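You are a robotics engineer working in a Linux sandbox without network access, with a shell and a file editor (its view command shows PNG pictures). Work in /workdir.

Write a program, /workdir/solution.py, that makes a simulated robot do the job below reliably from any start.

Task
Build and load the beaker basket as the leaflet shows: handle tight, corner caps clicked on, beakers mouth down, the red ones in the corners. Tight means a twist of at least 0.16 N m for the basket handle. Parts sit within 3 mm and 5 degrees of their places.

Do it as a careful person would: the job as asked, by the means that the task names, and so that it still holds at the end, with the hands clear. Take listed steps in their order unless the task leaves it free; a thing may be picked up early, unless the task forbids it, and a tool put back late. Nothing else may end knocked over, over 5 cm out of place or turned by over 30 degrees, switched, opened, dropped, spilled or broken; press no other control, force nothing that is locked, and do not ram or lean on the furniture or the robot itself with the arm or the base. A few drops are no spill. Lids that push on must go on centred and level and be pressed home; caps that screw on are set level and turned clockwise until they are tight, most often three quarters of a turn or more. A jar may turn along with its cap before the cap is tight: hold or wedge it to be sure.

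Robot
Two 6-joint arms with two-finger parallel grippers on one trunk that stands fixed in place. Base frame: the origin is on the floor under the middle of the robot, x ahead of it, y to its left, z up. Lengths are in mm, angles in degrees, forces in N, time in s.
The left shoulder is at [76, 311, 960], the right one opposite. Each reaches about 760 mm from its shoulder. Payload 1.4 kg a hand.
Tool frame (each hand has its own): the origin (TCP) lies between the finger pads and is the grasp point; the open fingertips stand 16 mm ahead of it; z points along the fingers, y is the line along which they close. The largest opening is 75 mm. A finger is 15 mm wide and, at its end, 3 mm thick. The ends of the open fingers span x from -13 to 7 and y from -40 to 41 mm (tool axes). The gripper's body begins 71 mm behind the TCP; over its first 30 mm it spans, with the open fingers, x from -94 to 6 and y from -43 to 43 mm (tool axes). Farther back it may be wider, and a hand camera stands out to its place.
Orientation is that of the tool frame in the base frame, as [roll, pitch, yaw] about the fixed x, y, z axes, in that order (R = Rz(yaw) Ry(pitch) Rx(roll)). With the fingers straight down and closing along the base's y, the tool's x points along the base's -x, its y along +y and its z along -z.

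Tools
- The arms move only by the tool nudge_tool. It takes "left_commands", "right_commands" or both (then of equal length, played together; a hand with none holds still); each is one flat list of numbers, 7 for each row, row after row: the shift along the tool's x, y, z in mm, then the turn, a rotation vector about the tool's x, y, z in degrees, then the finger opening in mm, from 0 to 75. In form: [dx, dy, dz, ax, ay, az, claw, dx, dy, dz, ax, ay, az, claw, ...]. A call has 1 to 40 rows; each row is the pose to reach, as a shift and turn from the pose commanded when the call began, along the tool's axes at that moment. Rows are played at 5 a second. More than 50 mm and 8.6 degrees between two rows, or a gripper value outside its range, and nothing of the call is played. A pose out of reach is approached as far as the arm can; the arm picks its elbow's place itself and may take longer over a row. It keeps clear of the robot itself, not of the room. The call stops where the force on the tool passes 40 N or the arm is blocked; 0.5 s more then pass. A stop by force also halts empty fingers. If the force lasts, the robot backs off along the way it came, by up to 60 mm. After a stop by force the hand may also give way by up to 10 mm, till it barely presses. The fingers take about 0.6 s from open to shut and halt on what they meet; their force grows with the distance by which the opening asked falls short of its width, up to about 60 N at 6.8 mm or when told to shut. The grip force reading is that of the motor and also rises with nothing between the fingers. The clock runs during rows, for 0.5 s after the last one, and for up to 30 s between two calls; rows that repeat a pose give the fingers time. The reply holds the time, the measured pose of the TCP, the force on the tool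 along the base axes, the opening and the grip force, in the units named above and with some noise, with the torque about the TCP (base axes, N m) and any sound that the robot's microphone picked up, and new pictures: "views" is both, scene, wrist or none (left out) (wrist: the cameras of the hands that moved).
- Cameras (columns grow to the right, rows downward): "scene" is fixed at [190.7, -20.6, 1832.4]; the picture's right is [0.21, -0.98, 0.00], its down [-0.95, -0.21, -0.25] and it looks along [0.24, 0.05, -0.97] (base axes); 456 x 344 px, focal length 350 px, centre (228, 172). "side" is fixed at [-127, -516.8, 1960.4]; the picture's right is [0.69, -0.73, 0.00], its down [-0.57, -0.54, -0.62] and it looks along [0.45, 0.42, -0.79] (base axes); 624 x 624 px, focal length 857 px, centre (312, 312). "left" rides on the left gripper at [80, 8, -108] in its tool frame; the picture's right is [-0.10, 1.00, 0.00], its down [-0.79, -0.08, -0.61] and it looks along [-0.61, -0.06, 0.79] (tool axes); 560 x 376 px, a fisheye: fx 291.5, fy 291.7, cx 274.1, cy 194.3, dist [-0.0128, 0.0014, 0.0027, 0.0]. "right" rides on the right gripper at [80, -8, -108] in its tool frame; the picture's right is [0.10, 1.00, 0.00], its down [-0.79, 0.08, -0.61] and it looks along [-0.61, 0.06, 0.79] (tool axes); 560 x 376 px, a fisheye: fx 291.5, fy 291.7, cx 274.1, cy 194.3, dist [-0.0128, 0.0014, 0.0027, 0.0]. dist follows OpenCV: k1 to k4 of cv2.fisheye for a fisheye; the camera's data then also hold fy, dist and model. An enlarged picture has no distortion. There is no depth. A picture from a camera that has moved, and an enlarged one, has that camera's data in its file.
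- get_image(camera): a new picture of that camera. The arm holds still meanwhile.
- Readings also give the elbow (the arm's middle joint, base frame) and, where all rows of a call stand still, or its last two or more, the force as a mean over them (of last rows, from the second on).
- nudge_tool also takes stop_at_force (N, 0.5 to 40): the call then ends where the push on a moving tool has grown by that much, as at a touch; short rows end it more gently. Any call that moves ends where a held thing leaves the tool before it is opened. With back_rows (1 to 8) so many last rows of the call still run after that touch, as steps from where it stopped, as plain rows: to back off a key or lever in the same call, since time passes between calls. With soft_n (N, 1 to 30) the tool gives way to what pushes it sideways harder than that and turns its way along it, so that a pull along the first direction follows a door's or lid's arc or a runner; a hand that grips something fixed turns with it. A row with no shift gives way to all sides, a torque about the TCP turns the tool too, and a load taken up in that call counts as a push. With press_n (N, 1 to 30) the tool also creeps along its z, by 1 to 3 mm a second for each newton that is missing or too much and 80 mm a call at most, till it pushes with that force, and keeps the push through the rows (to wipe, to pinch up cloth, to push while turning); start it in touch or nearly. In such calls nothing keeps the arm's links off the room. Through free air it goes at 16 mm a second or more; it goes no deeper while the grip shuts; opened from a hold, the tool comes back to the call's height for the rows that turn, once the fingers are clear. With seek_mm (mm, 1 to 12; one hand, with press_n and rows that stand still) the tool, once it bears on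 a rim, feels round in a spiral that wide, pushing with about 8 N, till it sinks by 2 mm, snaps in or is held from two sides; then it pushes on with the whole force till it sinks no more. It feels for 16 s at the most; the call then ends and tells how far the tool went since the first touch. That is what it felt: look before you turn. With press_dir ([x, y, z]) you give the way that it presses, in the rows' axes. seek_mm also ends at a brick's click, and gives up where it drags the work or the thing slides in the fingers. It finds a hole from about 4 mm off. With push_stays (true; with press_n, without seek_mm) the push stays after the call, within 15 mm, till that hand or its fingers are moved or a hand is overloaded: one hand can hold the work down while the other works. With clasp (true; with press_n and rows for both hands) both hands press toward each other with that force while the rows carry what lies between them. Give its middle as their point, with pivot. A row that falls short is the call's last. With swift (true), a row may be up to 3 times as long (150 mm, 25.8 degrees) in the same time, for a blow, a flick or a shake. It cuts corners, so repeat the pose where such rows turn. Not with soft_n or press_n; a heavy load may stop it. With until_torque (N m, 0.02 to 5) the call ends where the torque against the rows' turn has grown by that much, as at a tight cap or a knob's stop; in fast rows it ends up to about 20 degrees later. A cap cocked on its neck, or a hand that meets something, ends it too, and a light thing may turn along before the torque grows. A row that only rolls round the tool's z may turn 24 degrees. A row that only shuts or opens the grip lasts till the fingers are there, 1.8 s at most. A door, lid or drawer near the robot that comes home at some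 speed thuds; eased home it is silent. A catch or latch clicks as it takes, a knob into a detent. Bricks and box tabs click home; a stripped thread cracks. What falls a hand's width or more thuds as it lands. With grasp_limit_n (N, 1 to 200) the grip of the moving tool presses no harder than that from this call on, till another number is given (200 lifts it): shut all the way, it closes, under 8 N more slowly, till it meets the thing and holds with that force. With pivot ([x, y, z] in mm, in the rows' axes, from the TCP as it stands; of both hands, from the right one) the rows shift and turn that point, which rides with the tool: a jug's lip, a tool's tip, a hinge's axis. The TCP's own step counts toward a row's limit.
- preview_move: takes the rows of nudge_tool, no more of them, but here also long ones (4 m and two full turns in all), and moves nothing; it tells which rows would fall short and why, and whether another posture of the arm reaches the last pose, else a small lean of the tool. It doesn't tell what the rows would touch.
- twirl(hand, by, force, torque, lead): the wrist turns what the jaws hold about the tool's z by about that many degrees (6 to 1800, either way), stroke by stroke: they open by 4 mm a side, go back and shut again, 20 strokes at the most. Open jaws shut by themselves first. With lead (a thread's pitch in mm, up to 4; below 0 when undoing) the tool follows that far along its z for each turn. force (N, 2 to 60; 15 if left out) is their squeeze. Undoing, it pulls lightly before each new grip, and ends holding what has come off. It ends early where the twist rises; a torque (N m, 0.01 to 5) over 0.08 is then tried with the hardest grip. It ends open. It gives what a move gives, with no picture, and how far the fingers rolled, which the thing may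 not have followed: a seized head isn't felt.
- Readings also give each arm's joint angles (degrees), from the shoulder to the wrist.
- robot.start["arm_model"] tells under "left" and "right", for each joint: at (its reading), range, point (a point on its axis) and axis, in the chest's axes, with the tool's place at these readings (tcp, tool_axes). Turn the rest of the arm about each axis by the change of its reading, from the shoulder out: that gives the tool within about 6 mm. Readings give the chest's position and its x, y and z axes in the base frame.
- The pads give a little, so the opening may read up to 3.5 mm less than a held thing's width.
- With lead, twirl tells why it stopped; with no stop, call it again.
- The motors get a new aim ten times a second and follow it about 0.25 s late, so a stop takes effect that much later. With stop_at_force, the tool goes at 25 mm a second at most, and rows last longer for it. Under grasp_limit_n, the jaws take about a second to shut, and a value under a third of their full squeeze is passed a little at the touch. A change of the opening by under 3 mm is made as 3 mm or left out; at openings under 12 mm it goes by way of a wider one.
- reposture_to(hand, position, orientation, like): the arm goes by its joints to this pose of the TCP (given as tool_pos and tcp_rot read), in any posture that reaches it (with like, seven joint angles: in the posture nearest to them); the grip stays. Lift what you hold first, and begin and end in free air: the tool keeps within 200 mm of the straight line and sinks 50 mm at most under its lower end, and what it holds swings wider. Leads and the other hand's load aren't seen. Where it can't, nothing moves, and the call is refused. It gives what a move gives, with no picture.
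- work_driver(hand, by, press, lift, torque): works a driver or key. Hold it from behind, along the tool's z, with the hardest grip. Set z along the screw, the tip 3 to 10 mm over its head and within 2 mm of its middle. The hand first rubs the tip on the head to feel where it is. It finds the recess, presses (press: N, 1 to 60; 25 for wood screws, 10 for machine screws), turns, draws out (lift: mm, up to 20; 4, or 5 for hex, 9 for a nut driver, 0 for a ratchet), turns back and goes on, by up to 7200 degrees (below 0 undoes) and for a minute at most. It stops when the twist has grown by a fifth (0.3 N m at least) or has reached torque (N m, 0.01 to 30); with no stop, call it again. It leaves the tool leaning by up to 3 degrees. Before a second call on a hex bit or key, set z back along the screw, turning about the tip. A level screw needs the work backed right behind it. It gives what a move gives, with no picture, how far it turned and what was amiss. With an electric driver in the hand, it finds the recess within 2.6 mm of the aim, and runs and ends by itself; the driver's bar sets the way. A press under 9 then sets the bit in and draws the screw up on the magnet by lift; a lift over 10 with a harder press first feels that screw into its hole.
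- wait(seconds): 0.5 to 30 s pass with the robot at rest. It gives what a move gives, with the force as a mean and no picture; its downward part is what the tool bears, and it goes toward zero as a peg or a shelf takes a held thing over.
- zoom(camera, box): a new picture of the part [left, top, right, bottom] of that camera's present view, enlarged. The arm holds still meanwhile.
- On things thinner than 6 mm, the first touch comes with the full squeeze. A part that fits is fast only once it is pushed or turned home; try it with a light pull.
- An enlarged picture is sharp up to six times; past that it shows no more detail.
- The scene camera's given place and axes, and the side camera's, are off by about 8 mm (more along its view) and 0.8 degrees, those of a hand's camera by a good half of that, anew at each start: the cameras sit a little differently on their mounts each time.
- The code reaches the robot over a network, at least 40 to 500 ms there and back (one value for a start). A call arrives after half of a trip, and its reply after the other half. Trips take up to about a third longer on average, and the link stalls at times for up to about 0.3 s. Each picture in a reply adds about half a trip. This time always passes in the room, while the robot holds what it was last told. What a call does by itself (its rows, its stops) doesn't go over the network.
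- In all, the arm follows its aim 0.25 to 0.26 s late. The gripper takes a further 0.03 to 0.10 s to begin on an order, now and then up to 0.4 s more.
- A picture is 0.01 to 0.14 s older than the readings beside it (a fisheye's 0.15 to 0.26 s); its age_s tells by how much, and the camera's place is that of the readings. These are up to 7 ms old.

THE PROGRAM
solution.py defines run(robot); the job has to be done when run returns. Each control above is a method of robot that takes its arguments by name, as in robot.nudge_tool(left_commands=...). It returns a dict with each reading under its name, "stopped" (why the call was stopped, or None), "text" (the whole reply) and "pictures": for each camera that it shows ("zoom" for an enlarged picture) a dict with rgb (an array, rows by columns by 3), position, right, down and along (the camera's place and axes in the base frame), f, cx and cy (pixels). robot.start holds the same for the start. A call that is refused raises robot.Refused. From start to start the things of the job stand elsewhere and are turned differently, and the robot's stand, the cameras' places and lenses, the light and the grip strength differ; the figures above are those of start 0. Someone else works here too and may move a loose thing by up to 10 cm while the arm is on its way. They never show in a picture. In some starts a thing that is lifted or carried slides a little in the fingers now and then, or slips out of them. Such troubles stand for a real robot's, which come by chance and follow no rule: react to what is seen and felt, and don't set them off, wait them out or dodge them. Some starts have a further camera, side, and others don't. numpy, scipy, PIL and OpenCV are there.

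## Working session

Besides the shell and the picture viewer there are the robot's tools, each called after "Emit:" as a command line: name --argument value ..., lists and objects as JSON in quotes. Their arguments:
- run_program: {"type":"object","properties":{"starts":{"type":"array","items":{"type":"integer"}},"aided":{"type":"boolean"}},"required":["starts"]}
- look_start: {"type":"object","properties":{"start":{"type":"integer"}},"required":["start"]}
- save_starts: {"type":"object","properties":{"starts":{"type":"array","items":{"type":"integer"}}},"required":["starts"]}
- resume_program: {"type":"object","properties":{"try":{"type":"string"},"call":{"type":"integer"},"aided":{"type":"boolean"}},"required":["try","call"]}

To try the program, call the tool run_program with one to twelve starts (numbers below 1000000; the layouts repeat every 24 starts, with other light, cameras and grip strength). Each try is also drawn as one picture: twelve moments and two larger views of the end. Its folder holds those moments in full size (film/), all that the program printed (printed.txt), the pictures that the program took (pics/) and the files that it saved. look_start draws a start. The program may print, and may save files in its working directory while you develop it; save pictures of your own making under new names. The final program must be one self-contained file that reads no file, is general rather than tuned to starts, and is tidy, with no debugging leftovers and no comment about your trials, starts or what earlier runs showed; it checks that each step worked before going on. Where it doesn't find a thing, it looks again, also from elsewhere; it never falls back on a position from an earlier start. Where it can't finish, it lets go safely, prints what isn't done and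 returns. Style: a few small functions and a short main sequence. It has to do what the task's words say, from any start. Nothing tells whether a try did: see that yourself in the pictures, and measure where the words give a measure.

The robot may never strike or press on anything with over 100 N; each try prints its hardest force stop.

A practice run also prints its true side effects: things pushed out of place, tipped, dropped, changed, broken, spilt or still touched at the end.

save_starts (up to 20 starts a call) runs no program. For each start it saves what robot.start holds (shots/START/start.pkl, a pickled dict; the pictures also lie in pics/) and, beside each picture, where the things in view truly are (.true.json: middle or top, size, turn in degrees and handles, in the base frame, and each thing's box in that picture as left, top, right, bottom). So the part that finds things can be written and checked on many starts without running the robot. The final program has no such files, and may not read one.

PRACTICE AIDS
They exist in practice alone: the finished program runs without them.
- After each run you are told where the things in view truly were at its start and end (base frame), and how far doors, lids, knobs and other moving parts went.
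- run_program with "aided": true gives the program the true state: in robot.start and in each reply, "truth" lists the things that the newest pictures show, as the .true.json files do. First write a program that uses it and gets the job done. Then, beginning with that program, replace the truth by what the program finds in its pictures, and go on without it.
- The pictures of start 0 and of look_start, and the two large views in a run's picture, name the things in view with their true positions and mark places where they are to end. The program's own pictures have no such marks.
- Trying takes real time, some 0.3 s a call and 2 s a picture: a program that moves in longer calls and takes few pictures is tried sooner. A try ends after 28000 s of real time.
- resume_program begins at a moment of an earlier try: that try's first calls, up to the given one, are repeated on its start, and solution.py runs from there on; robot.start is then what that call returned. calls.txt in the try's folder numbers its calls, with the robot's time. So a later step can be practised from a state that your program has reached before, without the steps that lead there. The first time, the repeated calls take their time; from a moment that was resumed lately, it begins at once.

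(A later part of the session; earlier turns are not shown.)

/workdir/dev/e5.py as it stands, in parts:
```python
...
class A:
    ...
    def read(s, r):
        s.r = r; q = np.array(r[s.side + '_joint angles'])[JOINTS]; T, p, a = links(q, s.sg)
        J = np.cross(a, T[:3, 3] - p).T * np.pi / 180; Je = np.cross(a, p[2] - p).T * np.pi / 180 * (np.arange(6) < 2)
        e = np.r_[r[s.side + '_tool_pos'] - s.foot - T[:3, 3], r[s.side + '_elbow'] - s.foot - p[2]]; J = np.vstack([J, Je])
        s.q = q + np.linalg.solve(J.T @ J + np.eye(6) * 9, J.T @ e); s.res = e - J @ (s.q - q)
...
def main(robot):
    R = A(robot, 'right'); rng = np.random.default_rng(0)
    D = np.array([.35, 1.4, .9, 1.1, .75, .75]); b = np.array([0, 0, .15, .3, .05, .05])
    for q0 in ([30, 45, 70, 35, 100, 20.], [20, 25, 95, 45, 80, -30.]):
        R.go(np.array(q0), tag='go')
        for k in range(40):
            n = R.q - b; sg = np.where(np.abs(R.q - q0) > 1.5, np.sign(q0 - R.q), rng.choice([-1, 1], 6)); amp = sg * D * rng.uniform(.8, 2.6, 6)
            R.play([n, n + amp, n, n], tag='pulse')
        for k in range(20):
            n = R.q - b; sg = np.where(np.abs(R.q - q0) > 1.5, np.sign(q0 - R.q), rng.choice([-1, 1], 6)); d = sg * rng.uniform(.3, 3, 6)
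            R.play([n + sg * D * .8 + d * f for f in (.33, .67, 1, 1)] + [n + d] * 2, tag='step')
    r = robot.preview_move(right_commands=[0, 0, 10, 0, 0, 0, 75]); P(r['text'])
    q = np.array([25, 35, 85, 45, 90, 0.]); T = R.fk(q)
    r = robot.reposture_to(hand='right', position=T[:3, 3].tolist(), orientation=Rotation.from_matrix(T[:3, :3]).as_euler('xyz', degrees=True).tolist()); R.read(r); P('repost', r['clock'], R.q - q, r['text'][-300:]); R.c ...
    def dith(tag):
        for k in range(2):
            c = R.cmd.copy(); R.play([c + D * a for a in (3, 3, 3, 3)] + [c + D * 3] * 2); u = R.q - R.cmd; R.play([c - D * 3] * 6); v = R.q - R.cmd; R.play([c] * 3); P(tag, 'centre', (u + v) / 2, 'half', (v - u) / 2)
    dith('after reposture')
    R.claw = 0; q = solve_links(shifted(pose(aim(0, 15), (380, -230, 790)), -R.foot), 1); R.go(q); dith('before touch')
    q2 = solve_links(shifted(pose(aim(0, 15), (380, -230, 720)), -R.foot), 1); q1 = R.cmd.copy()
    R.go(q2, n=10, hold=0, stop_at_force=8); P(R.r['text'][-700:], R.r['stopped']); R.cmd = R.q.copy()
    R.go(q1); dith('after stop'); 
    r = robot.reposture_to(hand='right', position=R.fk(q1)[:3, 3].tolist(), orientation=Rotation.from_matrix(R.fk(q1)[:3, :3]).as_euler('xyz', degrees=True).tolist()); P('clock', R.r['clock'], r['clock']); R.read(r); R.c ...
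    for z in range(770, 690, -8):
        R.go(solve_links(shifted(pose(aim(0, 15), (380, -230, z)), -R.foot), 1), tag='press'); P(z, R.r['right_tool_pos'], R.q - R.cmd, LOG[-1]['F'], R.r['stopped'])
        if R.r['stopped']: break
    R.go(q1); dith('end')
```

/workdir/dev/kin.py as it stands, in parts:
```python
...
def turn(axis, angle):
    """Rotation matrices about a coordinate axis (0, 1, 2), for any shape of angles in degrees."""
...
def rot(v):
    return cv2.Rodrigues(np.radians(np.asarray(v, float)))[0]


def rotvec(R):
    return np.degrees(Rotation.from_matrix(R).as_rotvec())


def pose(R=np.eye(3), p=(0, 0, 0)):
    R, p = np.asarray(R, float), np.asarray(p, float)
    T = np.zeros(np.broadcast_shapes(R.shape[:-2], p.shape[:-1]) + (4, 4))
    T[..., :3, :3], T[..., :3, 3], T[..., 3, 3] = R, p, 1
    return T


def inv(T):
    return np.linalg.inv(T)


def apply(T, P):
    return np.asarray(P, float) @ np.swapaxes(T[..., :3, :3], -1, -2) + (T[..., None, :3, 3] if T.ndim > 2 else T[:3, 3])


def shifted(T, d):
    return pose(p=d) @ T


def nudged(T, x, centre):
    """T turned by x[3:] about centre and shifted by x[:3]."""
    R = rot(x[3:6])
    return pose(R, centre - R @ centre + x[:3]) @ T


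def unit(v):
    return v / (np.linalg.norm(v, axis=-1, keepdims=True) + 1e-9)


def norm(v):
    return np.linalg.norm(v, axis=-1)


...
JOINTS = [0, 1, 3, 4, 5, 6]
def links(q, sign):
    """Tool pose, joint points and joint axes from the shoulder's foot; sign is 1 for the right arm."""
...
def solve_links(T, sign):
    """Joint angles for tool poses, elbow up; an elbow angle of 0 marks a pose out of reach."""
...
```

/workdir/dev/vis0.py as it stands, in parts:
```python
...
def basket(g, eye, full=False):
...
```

View /workdir/tmp/a.png

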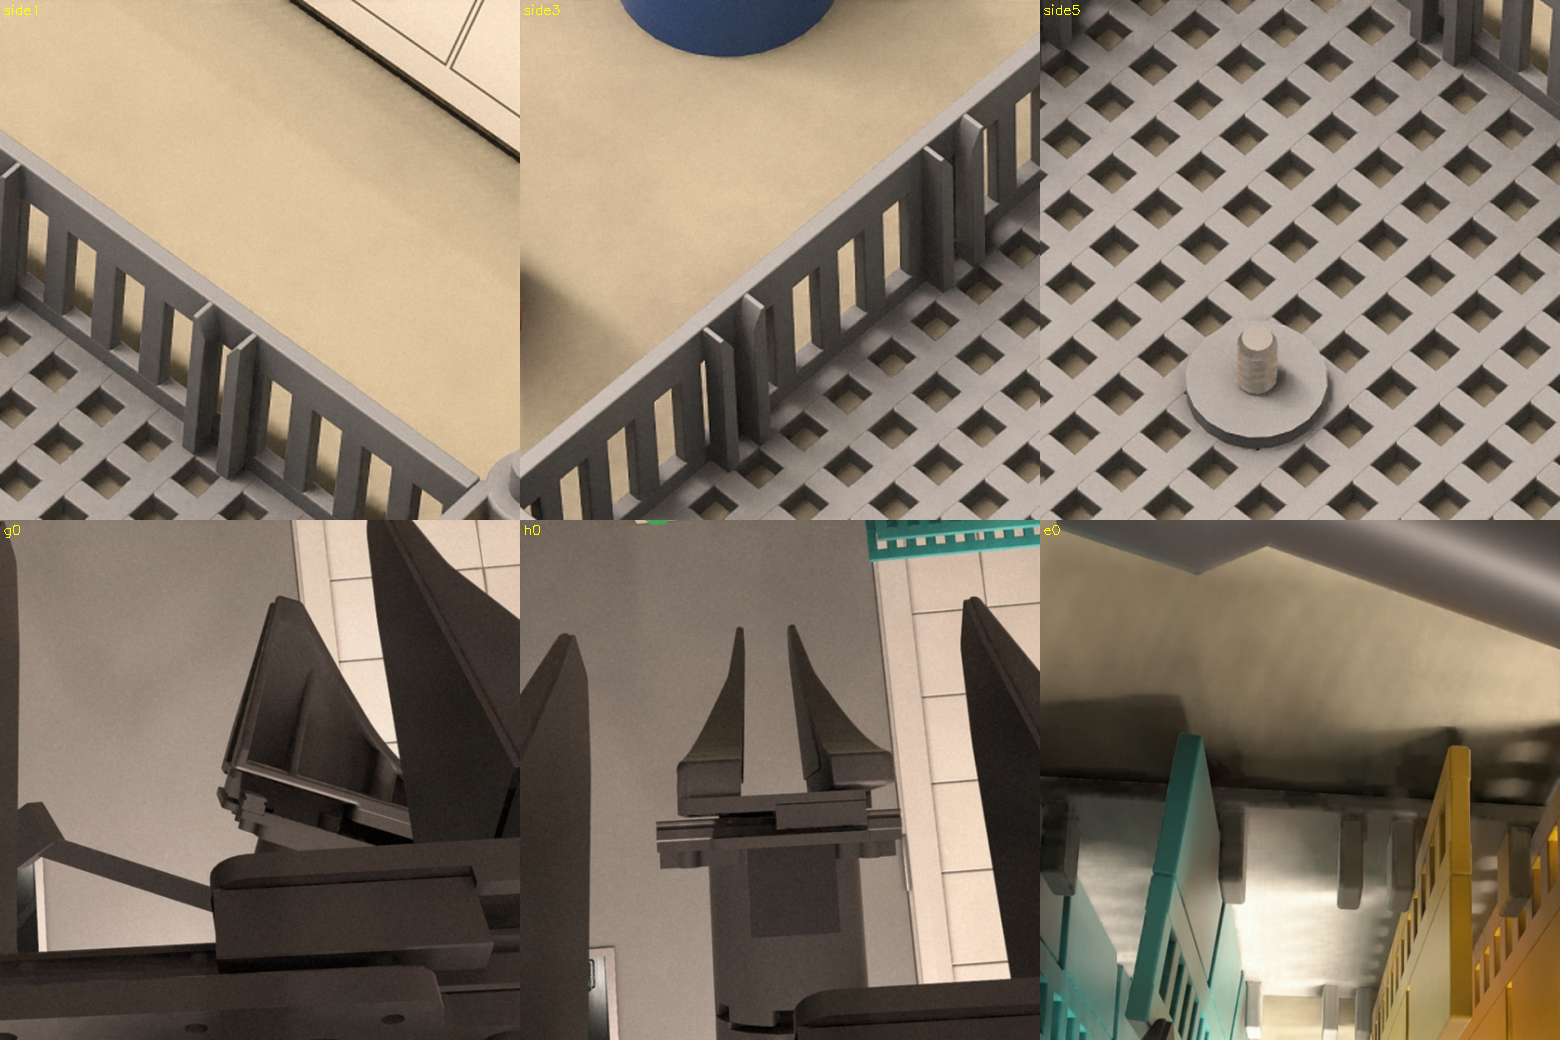

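```bash
cd /workdir; mkdir -p src; cat > src/a_head.py <<'E'
"""Builds and loads the beaker basket: dividers, handle, corner caps, beakers.

All places are in the basket's frame (origin on the table under its middle). Each arm measures
its own errors on pictures of the basket; the parts are found as outlines in the pictures.
"""
import cv2
import numpy as np
from scipy.spatial import cKDTree
from scipy.spatial.transform import Rotation

cv2.setNumThreads(1)


class Trouble(Exception):
    """A step did not work out."""


E
python3 - <<'E'
s=open('/workdir/dev/kin.py').read()
s=s.replace('''def unit(v):''','''def offset(A, B, centre):
    """The nudge about centre that takes pose B to pose A."""
    D = A @ inv(B)
    return np.r_[apply(D, centre) - centre, rotvec(D[:3, :3])]


def unit(v):''')
open('/workdir/src/b_geometry.py','w').write(s+'\n\n')
E
cat > src/c_shapes.py <<'E'
# ---------------------------------------------------------------- shapes

def box(z0, z1, half_x, half_y, x=0, y=0):
    return x, y, z0, z1, half_x, half_y, 0, 0


def cone(z0, z1, r0, r1, x=0, y=0):
    return x, y, z0, z1, 0, 0, r0, r1


FLOOR, RIM, WALL, PITCH, SLOT, CELL, POST, PEG, BOSS, STUD = 4, 48, 91, 12.714, 31, 62, 100, 58, 8, 22
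CORNERS = [(1, -1), (1, 1), (-1, -1), (-1, 1)]
SIDES = [(1, 0), (0, -1), (0, 1), (-1, 0)]
DIVIDER, BEAKER = [box(0, 52, 90, 2)], [cone(0, 72, 24.5, 18)]
SHAPES = {
    'yellow': DIVIDER, 'teal': DIVIDER, 'red': BEAKER, 'blue': BEAKER,
    'green': [cone(0, 16, 10, 10), cone(16, 19, 10, 7.5)],
    'black': [cone(0, 14, 13, 13), cone(14, 20, 13, 8), cone(20, 80, 8, 8), cone(80, 87, 8, 16), cone(87, 105, 16, 16)],
    'basket': [box(0, RIM, 2, WALL + 4, x=s * (WALL + 2)) for s in (-1, 1)]
    + [box(0, RIM, WALL + 4, 2, y=s * (WALL + 2)) for s in (-1, 1)]
    + [cone(0, top, r, r, a * POST, b * POST) for a, b in CORNERS for top, r in ((RIM, 9.3), (PEG, 4.9))]
    + [cone(0, BOSS, 14, 14), cone(0, STUD, 4, 4), box(0, FLOOR, WALL, WALL)],
}


def ring(count):
    angle = np.arange(count) * 2 * np.pi / count
    return np.c_[np.cos(angle), np.sin(angle), np.zeros(count)]


def vertices(piece):
    x, y, z0, z1, half_x, half_y, r0, r1 = piece
    if r0:
        return np.vstack([ring(40) * r0 + (x, y, z0), ring(40) * r1 + (x, y, z1)])
    return np.array([(x + a * half_x, y + b * half_y, z) for a, b in CORNERS for z in (z0, z1)], float)


class Thing:
    """A union of boxes and cones at a pose."""

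    def __init__(self, kind, T=np.eye(4), pieces=None):
        self.kind, self.pose = kind, T
        self.pieces = np.array(SHAPES[kind] if pieces is None else pieces, float)
        self.hulls = [vertices(piece) for piece in self.pieces]
        self.height = self.pieces[:, 3].max()
        self.round = self.pieces[0, 6] > 0

    @property
    def centre(self):
        return apply(self.pose, Z * self.height / 2)

    def points(self):
        return apply(self.pose, np.vstack(self.hulls))

    def distance(self, P):
        """Signed distance of points from the surface."""
        Q = apply(inv(self.pose), P)[..., None, :]
        x, y, z0, z1, half_x, half_y, r0, r1 = self.pieces.T
        a, b = np.abs(Q[..., 0] - x) - half_x, np.abs(Q[..., 1] - y) - half_y
        side = np.hypot(np.maximum(a, 0), np.maximum(b, 0)) + np.minimum(np.maximum(a, b), 0)
        side -= r0 + (r1 - r0) * np.clip((Q[..., 2] - z0) / (z1 - z0), 0, 1)
        end = np.maximum(z0 - Q[..., 2], Q[..., 2] - z1)
        return (np.hypot(np.maximum(side, 0), np.maximum(end, 0)) + np.minimum(np.maximum(side, end), 0)).min(-1)

    def hides(self, P, eye):
        """Which points the pieces' boxes hide from the eye."""
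        x, y, z0, z1, half_x, half_y, r0, r1 = self.pieces.T
        r = .4 * (r0 + r1) - .3
        low, high = np.c_[x - half_x - r, y - half_y - r, z0], np.c_[x + half_x + r, y + half_y + r, z1 - .3]
        back = inv(self.pose)
        Q = apply(back, P)[:, None]
        ray = apply(back, eye) - Q + 1e-7
        a, b = (low - Q) / ray, (high - Q) / ray
        return (np.minimum(np.maximum(a, b).min(2), 1) > np.maximum(np.minimum(a, b).max(2), 0)).any(1)


BASKET = Thing('basket')


E
cat > src/d_views.py <<'E'
# ---------------------------------------------------------------- pictures and edges

HUES = {'red': (.95, -.05), 'yellow': (.2, -1.1), 'green': (-.62, -.42), 'teal': (-.5, 0), 'blue': (-.45, .48)}
NEUTRAL = (.05, -.08)


def blur(image, sigma):
    return cv2.GaussianBlur(image, (0, 0), sigma)


def sample(image, uv):
    flat = np.ascontiguousarray(uv, 'f4').reshape(-1, 2)
    rows = np.resize(flat, (len(flat) // 1024 + 1, 1024, 2))
    values = cv2.remap(image, rows, None, cv2.INTER_LINEAR, borderMode=cv2.BORDER_REPLICATE)
    return values.ravel()[:len(flat)].reshape(uv.shape[:-1])


class View:
    """An enlarged picture with its camera's pose; screens are parts of the robot that are in the way."""

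    def __init__(self, picture):
        u, _, vt = np.linalg.svd(np.array([picture['right'], picture['down'], picture['along']]).T)
        self.told = self.pose = pose(u @ vt, picture['position'])
        self.f, self.middle = picture['f'], np.array([picture['cx'], picture['cy']]) - .5
        self.rgb, self.size = picture['rgb'], np.array(picture['rgb'].shape[1::-1])
        self.grey = np.log(blur(self.rgb.astype('f4'), .8) + 12).mean(2)
        self.screens, self.trust, self.masks = [], 1, {}

    @property
    def eye(self):
        return self.pose[:3, 3]

    def scale(self, P):
        return self.f / np.maximum((P - self.eye) @ self.pose[:3, 2], 1)

    def px(self, P):
        return (P - self.eye) @ self.pose[:3, :2] * self.scale(P)[..., None] + self.middle

    def shows(self, P, things=()):
        uv = self.px(P)
        seen = ((uv > 3) & (uv < self.size - 4)).all(-1) & (self.scale(P) < self.f / 30)
        for thing in [*self.screens, *things]:
            seen[seen] = ~thing.hides(P[seen], self.eye)
        return seen

    def mask(self, kind):
        """How much each pixel looks like a part of this colour, from 0 to 1."""
        if kind not in self.masks and kind == 'black':
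            self.masks[kind] = np.clip(np.percentile(self.grey, 70) - .25 - self.grey, 0, 1).astype('f4')
        elif kind not in self.masks:
            log = np.log(blur(self.rgb.astype('f4'), .8) + 12)
            u, v = log[..., 0] - log[..., 1] - NEUTRAL[0], log[..., 2] - log[..., 1] - NEUTRAL[1]
            a, b = np.array(HUES[kind]) / np.dot(HUES[kind], HUES[kind])
            along, across = a * u + b * v, np.abs(a * v - b * u)
            self.masks[kind] = np.clip(1.35 * along - 3 * np.maximum(across - .15, 0) - .15, 0, 1).astype('f4')
        return self.masks[kind]


def find_edges(view, image, P, normal, signed, reach, contrast):
    """Looks along picture normals for the nearest rise: (points, ways across, distances in mm, weights)."""
    scale = view.scale(P)
    step, t = np.maximum(reach * scale / 8, 1)[:, None], np.arange(-10., 11)
    uv = view.px(P)[:, None] + (step * t)[..., None] * normal[:, None]
    beside = normal[:, None, ::-1] * (1, -1)
    profile = sample(image, np.array([uv - beside, uv, uv + beside])).mean(0)
    rise = (profile[:, 2:] - profile[:, :-2]) / 2
    rise = np.where(np.reshape(signed, (-1, 1)), rise, np.abs(rise))
    a, b, c, t = rise[:, :-2], rise[:, 1:-1], rise[:, 2:], t[2:-2]
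    near = (step * t / np.maximum(reach * scale, 2)[:, None]) ** 2
    weight = np.clip(b / contrast, 0, 1) * ((b >= a) & (b > c) & (near < 1.1))
    at = np.arange(len(P)), (weight * np.exp(-near)).argmax(1)
    found = t[at[1]] + np.clip(.5 * (a - c)[at] / np.minimum((a - 2 * b + c)[at], -1e-9), -.5, .5)
    way = normal @ view.pose[:3, :2].T
    ray = P - view.eye
    way -= np.outer((way * ray).sum(1) * scale / view.f, view.pose[:3, 2])
    return np.c_[P, way, found * step[:, 0] / scale, weight[at], np.maximum(.25, .6 / scale)]


def fit(T, centre, edges_at, reaches, spread):
    """Moves pose T onto the edges that edges_at(T, reach) finds, held back by the spread of its first guess.

    Gives the pose, its information matrix, and how well each edge point agrees.
    """
    first, prior = T, np.diag(1 / np.square(np.asarray(spread, float))) if np.ndim(spread) == 1 else spread
    for reach in reaches:
        found = edges_at(T, reach)
        P, way, miss, weight, noise = found[:, :3], found[:, 3:6], *found[:, 6:9].T
        J = np.c_[way, np.radians(np.cross(P - centre, way))]
        moved, x = offset(T, first, centre), np.zeros(6)
        for share in (.6, .35, .2, .15):
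            W = weight / (1 + ((miss - J @ x) / np.maximum(share * reach, 1.5 * noise)) ** 2) ** 2 / (4 * noise) ** 2
            known = J.T @ (J * W[:, None])
            x = np.linalg.solve(known + prior, J.T @ (W * miss) - prior @ moved)
        T = nudged(T, x, centre)
    return T, known, np.minimum(2 * weight, 1) * np.exp(-((miss - J @ x) / (2.5 * noise)) ** 2)


# ---------------------------------------------------------------- the basket in a picture

def basket_edges():
    """Rows of point, way along the edge, way to its brighter side, and whether that side is sure."""
    def rows(P, along, bright, sure):
        return np.c_[P, np.broadcast_to(along, P.shape), np.broadcast_to(bright, P.shape), np.full(len(P), sure)]

    def line(x, z, bright, sure):
        return rows(np.linspace((x, -82, z), (x, 82, z), 30), Y, bright, sure)

    def circle(centre, r, count):
        return rows(centre + r * ring(count), np.cross(Z, ring(count)), -ring(count), 0)

    holes = np.array([(i, j, 0) for i in np.arange(-6.5, 7) for j in np.arange(-6.5, 7) if np.hypot(i, j) > 1.7])
    quarter = np.vstack([rows(holes * PITCH + (3.4, 0, FLOOR), Y, X, 1), line(WALL, RIM, X, 0), line(WALL + 4, RIM, -X, 0),
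                         line(WALL, FLOOR, -X, 1), line(WALL + 4, 0, X, 1), circle((POST, POST, RIM), 9.3, 20),
                         circle((POST, POST, PEG), 3.7, 10), circle((0, 0, BOSS), 14, 5)])
    return np.vstack([np.c_[(quarter[:, :9].reshape(-1, 3) @ turn(2, a).T).reshape(-1, 9), quarter[:, 9]]
                      for a in (0, 90, 180, 270)])


BASKET_EDGES = basket_edges()


def match_basket(view, reaches, spread, things=()):
    """Corrects the view's pose by the basket's edges; gives the information gained and the edges' agreement."""
    edges = BASKET_EDGES[view.shows(BASKET_EDGES[:, :3], [BASKET, *things])]
    if len(edges) < 30:
        return np.zeros((6, 6)), np.zeros(1)
    signed = (edges[:, 9] > 0) | (((edges[:, :3] - view.eye) * edges[:, 6:9]).sum(1) > 0)
    uv = view.px(edges[:, :3])
    normal = unit(view.px(edges[:, :3] + edges[:, 3:6]) - uv)[:, ::-1] * (1, -1)
    normal *= np.sign(((view.px(edges[:, :3] + edges[:, 6:9]) - uv) * normal).sum(1))[:, None]

    def edges_at(T, reach):
        return find_edges(view, view.grey, apply(T, edges[:, :3]), normal, signed, reach, .08)

    T, known, agree = fit(np.eye(4), np.zeros(3), edges_at, reaches, spread)
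    view.pose = inv(T) @ view.pose
    return known, agree


def hole_lattice(view, half):
    """The floor's holes: their places on the floor plane as the view has it, and their rows and columns."""
    grid = np.stack([*np.mgrid[-half:half, -half:half], np.full((2 * half, 2 * half), FLOOR)], -1)
    flat = sample(view.grey, view.px(grid))
    dark = blur(flat, 5) - blur(flat, 2.2)
    spots = grid[(dark == cv2.dilate(dark, np.ones((7, 7)))) & (dark > .03)].astype(float)
    spots = spots[view.shows(spots)][:, :2]
    if len(spots) < 30:
        return spots[:0], spots[:0]
    arms = spots[cKDTree(spots).query(spots, 5)[1][:, 1:]] - spots[:, None]
    order = np.argsort((np.degrees(np.arctan2(arms[..., 1], arms[..., 0])) + 45) % 360, 1)
    a, b, c, d = np.take_along_axis(arms, order[..., None], 1).transpose(1, 0, 2)
    even = (norm(a + c) < 2.5) & (norm(b + d) < 2.5) & (np.abs(np.log(norm(np.array([a, b])) / PITCH)) < .35).all(0)
    seeds = np.flatnonzero(even & (np.abs((unit(a) * unit(b)).sum(1)) < .35))
    crowd = (norm(spots[seeds, None] - spots[seeds]) < 40).sum(1)
    best = spots[:0], spots[:0]
    for i in seeds[np.argsort(-crowd)[:24:3]]:
        H = inv(np.r_[np.c_[(a - c)[i] / 2, (b - d)[i] / 2, spots[i]], [Z]])
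        for radius in (1, 2, 3, 4, 6, 9, 13):
            cells = cv2.perspectiveTransform(spots[None], H)[0]
            on = (np.abs(cells - cells.round()).max(1) < .2) & (np.abs(cells.round()).max(1) <= radius)
            H = cv2.findHomography(spots[on], cells[on].round())[0] if on.sum() > 6 else None
            if H is None:
                break
        on[on] = (norm(cells[on, None] - cells[on]) < 1.6).sum(1) > 3
        if H is not None and on.sum() > len(best[0]):
            best = spots[on], cells[on].round()
    return best


def find_basket(view, tilt, half=160):
    """Sets the pose of a view of the empty basket from a rough guess; gives what match_basket gives, or None."""
    spots, cells = hole_lattice(view, half)
    if len(spots) < 25:
        return None
    rays = unit(np.c_[spots, np.full(len(spots), FLOOR)] - view.eye)
    across = np.vstack([unit(np.cross(rays, Y)), unit(np.cross(rays, np.cross(rays, Y)))])
    holes = np.tile(np.c_[cells * PITCH, np.full(len(cells), FLOOR - 1)], (2, 1))

    def holes_at(T, reach):
        P = apply(T, holes)
        return np.c_[P, across, ((view.eye - P) * across).sum(1), np.ones(len(P)), np.full(len(P), .25)]

    guess = pose(p=np.r_[(spots - cells * PITCH).mean(0), 0])
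    spread = [50, 50, 50, tilt, tilt, 20]
    lattice = inv(fit(guess, np.r_[spots.mean(0), 0], holes_at, (60, 20, 8, 5), spread)[0]) @ view.pose
    counts = [{k: (np.abs(column - k) < 7).mean() for k in np.arange(-6.5, 7)} for column in cells.T]
    rows, columns = [[k for k in count if count[k] > max(count.values()) - .06] for count in counts]
    trials = []
    for i in rows:
        for j in columns:
            view.pose = shifted(lattice, (-i * PITCH, -j * PITCH, 0))
            agree = match_basket(view, (3, 2), spread)[1]
            trials.append(((agree - .35).sum(), view.pose))
    view.pose = max(trials, key=lambda trial: trial[0])[1]
    known, agree = match_basket(view, (3, 2, 1.5, 1), spread)
    return (known, agree) if agree.mean() > .5 and len(agree) > 200 else None


E
cat > dev/lib.py <<'E'
import glob, pickle, time, sys, os, json
for _f in sorted(glob.glob('/workdir/src/[a-z]_*.py')): exec(compile(open(_f).read(), _f, 'exec'))
np.set_printoptions(precision=2, suppress=True, linewidth=220)
def draw(v, P, col=(0, 0, 255), im=None, k=2, r=9):
    im = cv2.resize(v.rgb[..., ::-1], None, fx=k, fy=k, interpolation=cv2.INTER_CUBIC) if im is None else im
    for u in (v.px(P) + .5) * k - .5:
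        if np.abs(u).max() < 5000: cv2.circle(im, tuple(np.round(u * 8).astype(int)), r, col, -1, cv2.LINE_AA, 3)
    return im
def sheet(ims, cols, w, out='/workdir/tmp/a.png', names=None):
    T = []
    for i, im in enumerate(ims):
        s = w / max(im.shape[:2]); t = cv2.resize(im, None, fx=s, fy=s, interpolation=cv2.INTER_AREA)
        if names: cv2.putText(t, str(names[i]), (3, 14), 0, .5, (0, 255, 255), 1)
        T.append(t)
    rows = []
    for i in range(0, len(T), cols):
        h = max(t.shape[0] for t in T[i:i + cols]); r = np.zeros((h, w * cols, 3), 'u1')
        for j, t in enumerate(T[i:i + cols]): r[:t.shape[0], j * w:j * w + t.shape[1]] = t[:, :w]
        rows.append(r)
    cv2.imwrite(out, np.vstack(rows))
E
cat > tmp/t1.py <<'E'
exec(open('/workdir/dev/lib.py').read())
out=[]
for run,B in (('008_start0',(510,50,742)),('008_start8',(460,50,742)),('008_start13',(510,-50,742)),('008_start3',(510,0,742))):
    L=pickle.load(open(f'runs/{run}/log.pkl','rb'))['log']; s=''; t0=time.time(); read=None
    for e in L:
        if 'cam' not in e: read=e; continue
        if 'f' in e['tag'][4:] and e['cam'] in('left','right'): continue
        v=View(e['r']['pictures']['zoom']); fixed=e['cam'] in('scene','side')
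        v.pose=shifted(v.told,-np.array((480,0,742) if fixed else B))
        r=find_basket(v,1 if fixed else 6, 280 if fixed else 160)
        if fixed: print(e['tag'],None if r is None else (len(r[1]),r[1].mean().round(2),(v.told@inv(v.pose))[:3,3],rotvec((v.told@inv(v.pose))[:3,:3])))
        else: s+=' %s:%s'%(e['tag'][0]+e['tag'][len(e['cam']):],'--' if r is None else '%d'%(100*r[1].mean()))
        if r and not fixed: out.append(dict(run=run,cam=e['cam'],told=v.told,C=v.pose,known=r[0],read=read['r'],cmd=read['cmd'],B=B))
    print(run,s,time.time()-t0)
pickle.dump(out,open('tmp/S2.pkl','wb'))
E
python3 tmp/t1.py
```

```text
scene0 (1192, np.float64(0.9), array([506.3 ,  38.81, 741.6 ]), array([-0.26, -0.06, -0.27]))
scene1 (1194, np.float64(0.87), array([506.81,  39.06, 740.89]), array([-0.14, -0.54, -0.29]))
side0 (1050, np.float64(0.89), array([484.95,  38.96, 741.71]), array([-0.09,  0.36,  0.09]))
side1 (1098, np.float64(0.9), array([486.01,  40.  , 739.87]), array([0.06, 0.26, 0.1 ]))
008_start0  r0:82 r1:83 r2:80 r3:88 r4:80 r5:85 r6:81 r7:82 r8:77 r9:88 r10:84 r11:88 r12:88 r13:84 r14:81 r15:88 r16:83 r17:85 r18:84 r19:85 r20:82 r21:79 l0:85 l1:89 l2:81 l3:85 l4:83 l5:88 l6:88 l7:84 l8:84 l9:80 l10:85 l11:80 l12:85 l13:81 l14:86 l15:86 l16:87 l17:87 l18:80 l19:85 l20:85 l21:87 4.376760959625244
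scene0 (1192, np.float64(0.87), array([450.34,  44.22, 740.42]), array([ 0.52, -0.29, -0.03]))
scene1 (1194, np.float64(0.8), array([450.07,  44.22, 739.89]), array([ 0.43,  0.25, -0.03]))
side0 (886, np.float64(0.78), array([446.79,  31.36, 742.68]), array([-0.17,  0.12, -0.04]))
side1 (912, np.float64(0.79), array([447.21,  32.39, 741.88]), array([-0.11,  0.05, -0.06]))
008_start8  r0:84 r1:81 r2:78 r3:86 r4:89 r5:79 r6:86 r7:81 r8:81 r9:77 r10:88 r11:86 r12:85 r13:88 r14:88 r15:81 r16:85 r17:81 r18:84 r19:87 r20:87 r21:83 l0:85 l1:84 l2:83 l3:83 l4:83 l5:64 l6:85 l7:83 l8:87 l9:81 l10:85 l11:66 l12:85 l13:87 l14:86 l15:79 l16:81 l17:81 l18:86 l19:86 l20:82 l21:81 3.54691743850708
scene0 (1172, np.float64(0.92), array([478.07, -73.89, 742.28]), array([-0.39,  0.73, -0.91]))
scene1 (1222, np.float64(0.89), array([478.1 , -73.93, 742.4 ]), array([-0.53,  0.38, -0.92]))
side0 (982, np.float64(0.85), array([491.25, -54.97, 734.91]), array([-0.03,  0.03, -0.21]))
side1 (1015, np.float64(0.84), array([490.62, -53.95, 733.74]), array([ 0.11,  0.1 , -0.19]))
008_start13  r0:82 r1:81 r2:87 r3:77 r4:73 r5:84 r6:89 r7:69 r8:90 r9:89 r10:73 r11:75 r12:66 r13:89 r14:87 r15:87 r16:89 r17:87 r18:80 r19:81 r20:80 r21:79 l0:87 l1:88 l2:89 l3:89 l4:89 l5:89 l6:88 l7:89 l8:87 l9:88 l10:92 l11:88 l12:90 l13:89 l14:85 l15:90 l16:90 l17:84 l18:89 l19:89 l20:88 l21:75 5.141170978546143
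scene0 (1159, np.float64(0.93), array([440.68, -44.27, 756.91]), array([ 0.02, -0.24,  0.53]))
scene1 (1208, np.float64(0.88), array([441.65, -45.36, 753.87]), array([-0.55, -0.78,  0.52]))
side0 (1094, np.float64(0.84), array([450.66, -63.52, 744.16]), array([-0.25,  0.16, -0.09]))
008_start3  0.2330341339111328
```

```bash
cd /workdir; cat > src/f_arm.py <<'E'
# ---------------------------------------------------------------- an arm

LIMITS = np.array([(-140, 165), (-80, 110), (24, 168), (-84, 84), (8, 172), (-113, 113)], float)
STIFFNESS = np.radians([80, 80, 80, 12, 10, 10]) * 1000
PARK = np.array([-25, 8, 95, 72, 90, -25.])
MODEL_SPREAD = np.r_[[2] * 6, 3, 3, 7, [.5] * 3, 20, 20, 15, .15, .15, 1.5, .15, .08]


class Arm:
    """Moves in joint space with its friction made up for, and learns where its hand truly is."""

    def __init__(self, robot, side):
        self.robot, self.side, self.sign = robot, side, 1 if side == 'right' else -1
        start = robot.start
        self.foot = np.r_[start['arm_model'][side]['point'][0][:2], start['chest position'][2]]
        seen = View(start['pictures'][side]).told
        self.base, self.model, self.fix, self.sightings = pose(p=self.foot), np.zeros(20), np.eye(4), []
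        self.model[18:] = .2, .05
        self.friction = np.array([[.45, 1.3, .8, .9, .8, .8], [.45, 1.5, 1, 1.2, .8, .8]])
        self.q, self.slack, self.claw, self.sent, self.held = None, np.zeros(6), 75, None, None
        self.read(start)
        self.mount = inv(self.nominal(self.q)) @ seen

    def nominal(self, q):
        return shifted(links(q, self.sign)[0], self.foot)

    def read(self, reply):
        q = np.array(reply[self.side + '_joint angles'])[JOINTS]
        T, points, axes = links(q, self.sign)
        J = np.radians(np.c_[np.cross(axes, T[:3, 3] - points), np.cross(axes, points[2] - points) * np.c_[[1, 1, 0, 0, 0, 0]]]).T
        miss = np.r_[reply[self.side + '_tool_pos'] - T[:3, 3], reply[self.side + '_elbow'] - points[2]] - np.tile(self.foot, 2)
        q += np.linalg.solve(J.T @ J + 9 * np.eye(6), J.T @ miss)
        if self.q is not None:
            self.slack = np.clip(self.slack + (self.q - q) / .25, -1, 1)
        self.q, self.width, self.reply = q, reply[self.side + '_gripper_width'], reply

    # where the hand is

    def frames(self, x):
        return nudged(self.base, x[12:18], np.zeros(3)), x[:6], np.r_[x[18], [x[19]] * 5]

    def camera(self, q, slack, x):
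        base, errors, play = self.frames(x)
        return base @ links(q + errors + play * slack, self.sign)[0] @ self.mount @ pose(rot(x[9:12]), x[6:9])

    def chain(self, q):
        """True tool pose, joint points and joint axes at joint readings q."""
        base, errors, play = self.frames(self.model)
        T, points, axes = links(q + errors + play * self.slack, self.sign)
        base = self.fix @ base
        return base @ T, apply(base, points), axes @ base[:3, :3].T

    @property
    def tool(self):
        return self.chain(self.q)[0]

    def solve(self, T):
        base, errors, play = self.frames(self.model)
        return solve_links(inv(self.fix @ base) @ T, self.sign) - errors - play * self.slack

    def jacobian(self, q, point):
        """Shift of a point of the hand (mm) and turn (degrees) for a degree of each joint."""
        _, points, axes = self.chain(q)
        return np.c_[np.radians(np.cross(axes, point - points)), axes].T

    def learn(self, view, known):
        """Fits joint errors, camera mount and base to all sightings of the basket."""
        doubt = inv(known + 1e-6 * np.eye(6)) + np.diag(np.square([.5, .5, .5, .12, .12, .12]))
        self.sightings.append((self.q, self.slack, view.pose, np.linalg.cholesky(inv(doubt)).T))
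        q, slack, seen, white = map(np.array, zip(*self.sightings))

        def misses(x):
            D = seen @ inv(self.camera(q, slack, x))
            return (white @ np.c_[D[:, :3, 3], rotvec(D[:, :3, :3])][..., None])[..., 0]

        usual = np.r_[np.zeros(18), .2, .05]
        for _ in range(3):
            miss = misses(self.model)
            weight = np.repeat(1 / (1 + (norm(miss) / 6) ** 2) if len(q) > 5 else np.ones(len(q)), 6)
            J = np.array([(miss - misses(self.model + .01 * e)).ravel() * 100 for e in np.eye(20)])
            self.model += np.linalg.solve(J * weight @ J.T + np.diag(MODEL_SPREAD ** -2.),
                                          J @ (weight * miss.ravel()) + (usual - self.model) / MODEL_SPREAD ** 2)
        self.fix = view.pose @ inv(self.camera(self.q, self.slack, self.model))
E
cat > tmp/t2.py <<'E'
exec(open('/workdir/dev/lib.py').read())
S=pickle.load(open('tmp/S2.pkl','rb')); ims=[]
for run in ('008_start0','008_start8','008_start13'):
  LL=pickle.load(open(f'runs/{run}/log.pkl','rb')); st=LL['start']
  for side in ('right','left'):
    A=Arm(type('R',(),dict(start=st)),side); D=[s for s in S if s['run']==run and s['cam']==side]; A.base=pose(p=A.foot-D[0]['B']); out=''; E=[]
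    for i,s in enumerate(D):
        A.read(s['read']); A.slack=np.tanh((A.q-solve_links(shifted(s['cmd'],-A.foot),A.sign))/.3)
        C=A.camera(A.q,A.slack,A.model); e=offset(s['C'],C,A.tool[:3,3]); out+=' %.1f'%norm(e[:3]); E.append(e)
        A.learn(type('V',(),dict(pose=s['C'])),s['known']); A.fix=np.eye(4)
    print(run,side,out); print('   ',np.array(E[8:]).std(0),A.model)
    e=[e for e in LL['log'] if e['tag']==side+'f1'][0]; v=View(e['r']['pictures']['zoom']); v.pose=A.mount@pose(rot(A.model[9:12]),A.model[6:9]); w=D[1]['read'][side+'_gripper_width']
    P=np.array([(x,s*w/2,z) for s in(-1,1) for x,z in [(6,16),(6,8),(6,0),(6,-10),(6,-20),(0,16),(-7,16),(0,0)]]); ims.append(draw(v,P,r=25)[200:900])
sheet(ims,3,540)
E
python3 tmp/t2.py
```

```text
008_start0 right  4.6 12.4 2.2 2.8 1.5 1.0 0.4 1.0 2.2 0.8 0.7 0.8 0.6 0.7 0.4 0.3 0.6 0.5 0.7 0.8 1.0 0.5
    [0.32 0.64 0.46 0.07 0.12 0.07] [ -0.1    0.52   0.13   0.19   0.62   2.24  -2.11  -0.84 -12.75   0.19   0.05   0.39  16.26   9.16   0.32  -0.21  -0.31   0.1    0.2    0.06]
008_start0 left  15.1 5.2 2.9 1.3 0.8 0.5 1.8 1.0 1.0 1.2 1.4 1.3 0.5 0.8 0.8 0.7 0.5 0.5 0.6 2.1 0.5 0.5
    [0.42 0.71 0.49 0.12 0.13 0.11] [-0.21  0.16 -0.11 -1.02  0.75  0.67 -2.94 -0.64 -6.01 -0.34  0.15  0.29  9.75  6.71 -2.82  0.28 -0.36 -0.42  0.19  0.05]
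008_start8 right  18.5 6.4 0.5 1.5 0.5 0.4 0.5 0.7 1.0 2.4 0.6 1.2 0.6 1.4 1.3 0.4 1.4 1.0 0.6 0.7 1.2 0.6
    [0.67 0.79 0.43 0.08 0.1  0.09] [ 0.08  0.15  0.67  1.77  0.97  3.98  0.09 -1.36  1.24 -0.04 -0.26  0.11 22.74  9.26  0.11  0.03 -0.23  0.47  0.22  0.06]
008_start8 left  15.5 5.0 2.6 2.4 0.7 11.7 0.5 0.7 0.8 1.2 0.9 12.3 0.5 1.5 1.4 2.5 0.7 0.8 1.4 0.7 0.5 0.7
    [0.53 3.29 0.39 0.09 0.11 0.11] [ -0.17   0.51  -0.51  -2.21   0.5   -3.08   1.13   3.67 -11.91   0.1    0.18   0.3    3.42   6.19  -3.34   0.09  -0.26  -0.23   0.19   0.06]
008_start13 right  27.2 7.6 2.5 2.5 1.7 0.8 0.8 1.2 1.4 0.4 1.6 1.8 0.5 0.8 1.1 0.7 0.6 0.2 0.7 0.8 0.4 0.1
    [0.4  0.64 0.33 0.08 0.12 0.08] [ 0.11  0.22  0.44 -1.32  0.37 -0.86  1.3   5.3   8.58  0.23  0.17 -0.05 12.89 10.02  1.8  -0.2  -0.46 -0.06  0.21  0.03]
008_start13 left  19.5 4.1 2.0 1.5 1.8 0.9 1.8 2.0 1.1 1.7 0.7 1.0 1.2 2.1 0.9 0.4 0.6 1.2 3.3 0.8 0.5 1.2
    [0.74 0.91 0.59 0.09 0.11 0.1 ] [-0.04  0.45  0.07  2.    1.73 -0.29 -4.14  1.51  1.86  0.16 -0.12  0.25 21.01  4.92 -2.69  0.27 -0.48 -0.92  0.23  0.07]
```

View /workdir/tmp/a.png

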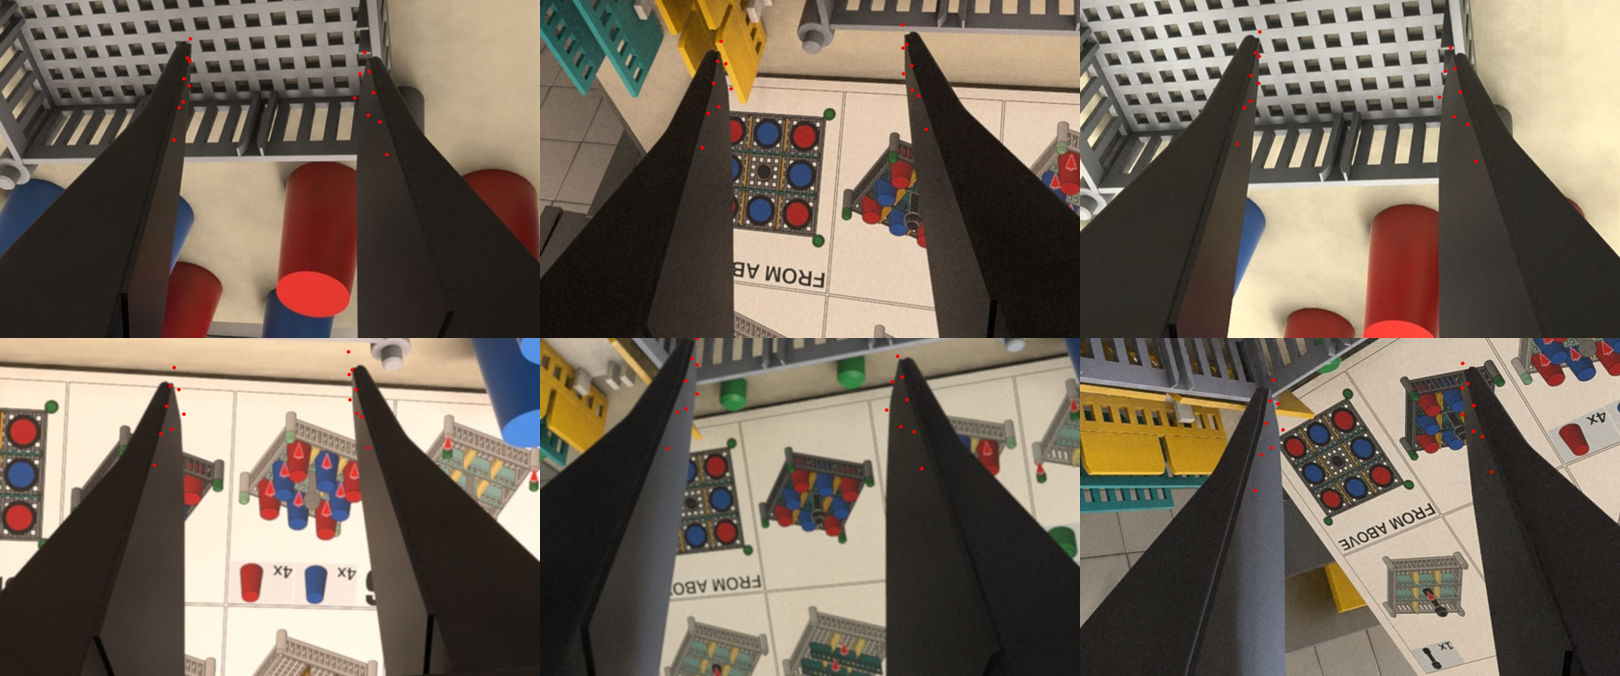

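```bash
cd /workdir; sed -i 's/max(count.values()) - .06/max(count.values()) - .15/' src/d_views.py; python3 tmp/t1.py | grep 008 | cut -c1-330; cat > tmp/t3.py <<'E'
exec(open('/workdir/dev/lib.py').read())
from scipy.optimize import least_squares
S=pickle.load(open('tmp/S2.pkl','rb'))
def grav(q,sg):
    T,p,a=links(q,sg); G=np.array([0,0,-9.81e-3])
    ms=[(1.5,(p[:,1]+p[:,2])/2,1),(1.0,(p[:,2]+p[:,3])/2,2),(.45,p[:,4],3),(.4,p[:,5],4),(.6,apply(T,[[-40,0,-85.]])[:,0],5)]
    return np.array([sum((a[:,j]*np.cross(c-p[:,j],m*G)).sum(1) for m,c,k in ms if k>=j) for j in range(6)]).T
for run in ('008_start0','008_start8','008_start13'):
  st=pickle.load(open(f'runs/{run}/log.pkl','rb'))['start']
  for side in ('right','left'):
    A=Arm(type('R',(),dict(start=st)),side); D=[s for s in S if s['run']==run and s['cam']==side]; A.base=pose(p=A.foot-D[0]['B']); Q=[];SL=[]
    for s in D: A.read(s['read']); Q.append(A.q); SL.append(np.tanh((A.q-solve_links(shifted(s['cmd'],-A.foot),A.sign))/.3))
    Q=np.array(Q);SL=np.array(SL);G=grav(Q,A.sign); C=np.array([s['C'] for s in D]); W=np.array([np.linalg.cholesky(inv(inv(s['known'])+np.diag(np.square([.3,.3,.3,.06,.06,.06])))).T for s in D])
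    for mode in (0,1,2,3):
        sp=np.r_[MODEL_SPREAD,[.3 if mode&1 else 1e-4]*6,[.15 if mode&2 else 1e-4]*6]
        def res(x):
            Dd=C@inv(A.camera(Q+G*x[20:26]+SL*x[26:32],SL,x[:20])); return np.r_[(W@np.c_[Dd[:,:3,3],rotvec(Dd[:,:3,:3])][...,None]).ravel(),x/sp]
        r=least_squares(res,np.zeros(32),x_scale=sp); x=r.x
        print(run[4:],side,mode,'%.0f'%(2*r.cost),'mount',x[6:9].round(1),'base',x[14:17],'sag',x[21:25],'play',x[26:32]+np.r_[x[18],[x[19]]*5] if mode>1 else '')
E
python3 tmp/t3.py
```

```text
008_start0  r0:82 r1:83 r2:80 r3:88 r4:80 r5:85 r6:81 r7:82 r8:77 r9:88 r10:84 r11:88 r12:88 r13:84 r14:81 r15:88 r16:83 r17:85 r18:84 r19:85 r20:82 r21:79 l0:85 l1:89 l2:81 l3:85 l4:83 l5:88 l6:88 l7:84 l8:84 l9:80 l10:85 l11:80 l12:85 l13:81 l14:86 l15:86 l16:87 l17:87 l18:80 l19:85 l20:85 l21:87 9.623445987701416
008_start8  r0:84 r1:81 r2:78 r3:86 r4:89 r5:79 r6:86 r7:81 r8:81 r9:77 r10:88 r11:86 r12:85 r13:88 r14:88 r15:81 r16:85 r17:81 r18:84 r19:87 r20:87 r21:83 l0:85 l1:84 l2:83 l3:83 l4:83 l5:83 l6:85 l7:83 l8:87 l9:81 l10:85 l11:82 l12:85 l13:87 l14:86 l15:79 l16:81 l17:81 l18:86 l19:86 l20:82 l21:81 10.314416885375977
008_start13  r0:82 r1:81 r2:87 r3:77 r4:73 r5:84 r6:89 r7:69 r8:90 r9:89 r10:73 r11:75 r12:66 r13:89 r14:87 r15:87 r16:89 r17:87 r18:80 r19:81 r20:80 r21:79 l0:87 l1:88 l2:89 l3:89 l4:89 l5:89 l6:88 l7:89 l8:87 l9:88 l10:92 l11:88 l12:90 l13:89 l14:85 l15:90 l16:90 l17:84 l18:89 l19:89 l20:88 l21:75 11.743043422698975
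008_start3  0.9715116024017334
start0 right 0 161 mount [ -2.2  -0.7 -13. ] base [ 1.3  -0.22 -0.46] sag [0. 0. 0. 0.] play 
start0 right 1 118 mount [ -2.3  -1.  -12.1] base [-4.13 -0.34 -0.35] sag [ 0.07 -0.04  0.33  0.38] play 
start0 right 2 138 mount [ -2.2  -0.6 -12.8] base [ 1.29 -0.2  -0.48] sag [ 0.  0.  0. -0.] play [0.2  0.06 0.02 0.03 0.08 0.08]
start0 right 3 89 mount [ -2.3  -0.7 -12.2] base [-4.74 -0.3  -0.34] sag [ 0.08 -0.02  0.3   0.3 ] play [0.21 0.08 0.03 0.02 0.09 0.07]
start0 left 0 197 mount [-2.9 -0.5 -6.1] base [-1.75  0.28 -0.5 ] sag [ 0. -0. -0.  0.] play 
start0 left 1 130 mount [-2.9 -1.3 -5.3] base [-2.84  0.22 -0.43] sag [0.06 0.11 0.02 0.65] play 
start0 left 2 169 mount [-3.  -1.  -5.7] base [-1.28  0.27 -0.5 ] sag [0. 0. 0. 0.] play [0.2  0.02 0.02 0.04 0.12 0.05]
start0 left 3 115 mount [-3.  -1.7 -5.2] base [-3.08  0.26 -0.42] sag [0.07 0.01 0.23 0.55] play [0.19 0.07 0.03 0.02 0.1  0.04]
start8 right 0 205 mount [ 0.1 -1.1  1.1] base [ 1.45  0.12 -0.39] sag [0. 0. 0. 0.] play 
start8 right 1 168 mount [-0.  -1.3  1.6] base [-3.38 -0.04 -0.33] sag [0.06 0.02 0.27 0.28] play 
start8 right 2 187 mount [ 0.1 -1.1  1.1] base [ 2.59  0.16 -0.41] sag [ 0.  0.  0. -0.] play [0.22 0.08 0.04 0.05 0.07 0.08]
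start8 right 3 116 mount [-0.1 -1.3  1.5] base [-3.82 -0.07 -0.33] sag [0.09 0.08 0.37 0.26] play [0.22 0.09 0.02 0.04 0.08 0.07]
start8 left 0 173 mount [  1.2   3.3 -11.5] base [-0.78  0.05 -0.45] sag [0. 0. 0. 0.] play 
start8 left 1 135 mount [  1.2   2.7 -10.8] base [-3.15  0.1  -0.34] sag [0.05 0.05 0.15 0.42] play 
start8 left 2 155 mount [  1.1   2.9 -11.1] base [ 0.03  0.04 -0.44] sag [0. 0. 0. 0.] play [0.22 0.03 0.02 0.05 0.1  0.06]
start8 left 3 115 mount [  1.3   2.3 -10.5] base [-2.52  0.1  -0.33] sag [ 0.06 -0.01  0.21  0.4 ] play [0.21 0.05 0.02 0.04 0.1  0.06]
start13 right 0 171 mount [1.3 5.8 8.2] base [ 3.19 -0.16 -0.69] sag [ 0.  0.  0. -0.] play 
start13 right 1 125 mount [1.3 5.9 8.4] base [-1.91 -0.32 -0.51] sag [0.06 0.01 0.24 0.02] play 
start13 right 2 160 mount [1.3 5.7 8.3] base [ 2.8  -0.18 -0.69] sag [ 0.  0.  0. -0.] play [0.21 0.04 0.02 0.04 0.01 0.05]
start13 right 3 101 mount [1.1 6.3 8.1] base [-3.18 -0.35 -0.48] sag [0.09 0.03 0.19 0.01] play [0.21 0.07 0.02 0.04 0.04 0.06]
start13 left 0 334 mount [-4.1  1.7  1.9] base [-0.3   0.22 -0.77] sag [0. 0. 0. 0.] play 
start13 left 1 289 mount [-4.2  1.4  2.5] base [-4.77  0.25 -0.72] sag [ 0.06 -0.03  0.21  0.51] play 
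start13 left 2 278 mount [-3.9  0.6  2.6] base [ 3.13  0.18 -0.85] sag [0. 0. 0. 0.] play [0.23 0.08 0.01 0.06 0.12 0.08]
start13 left 3 226 mount [-4.   0.7  2.9] base [-2.67  0.23 -0.76] sag [ 0.08 -0.1   0.27  0.34] play [0.22 0.09 0.01 0.04 0.12 0.07]
```

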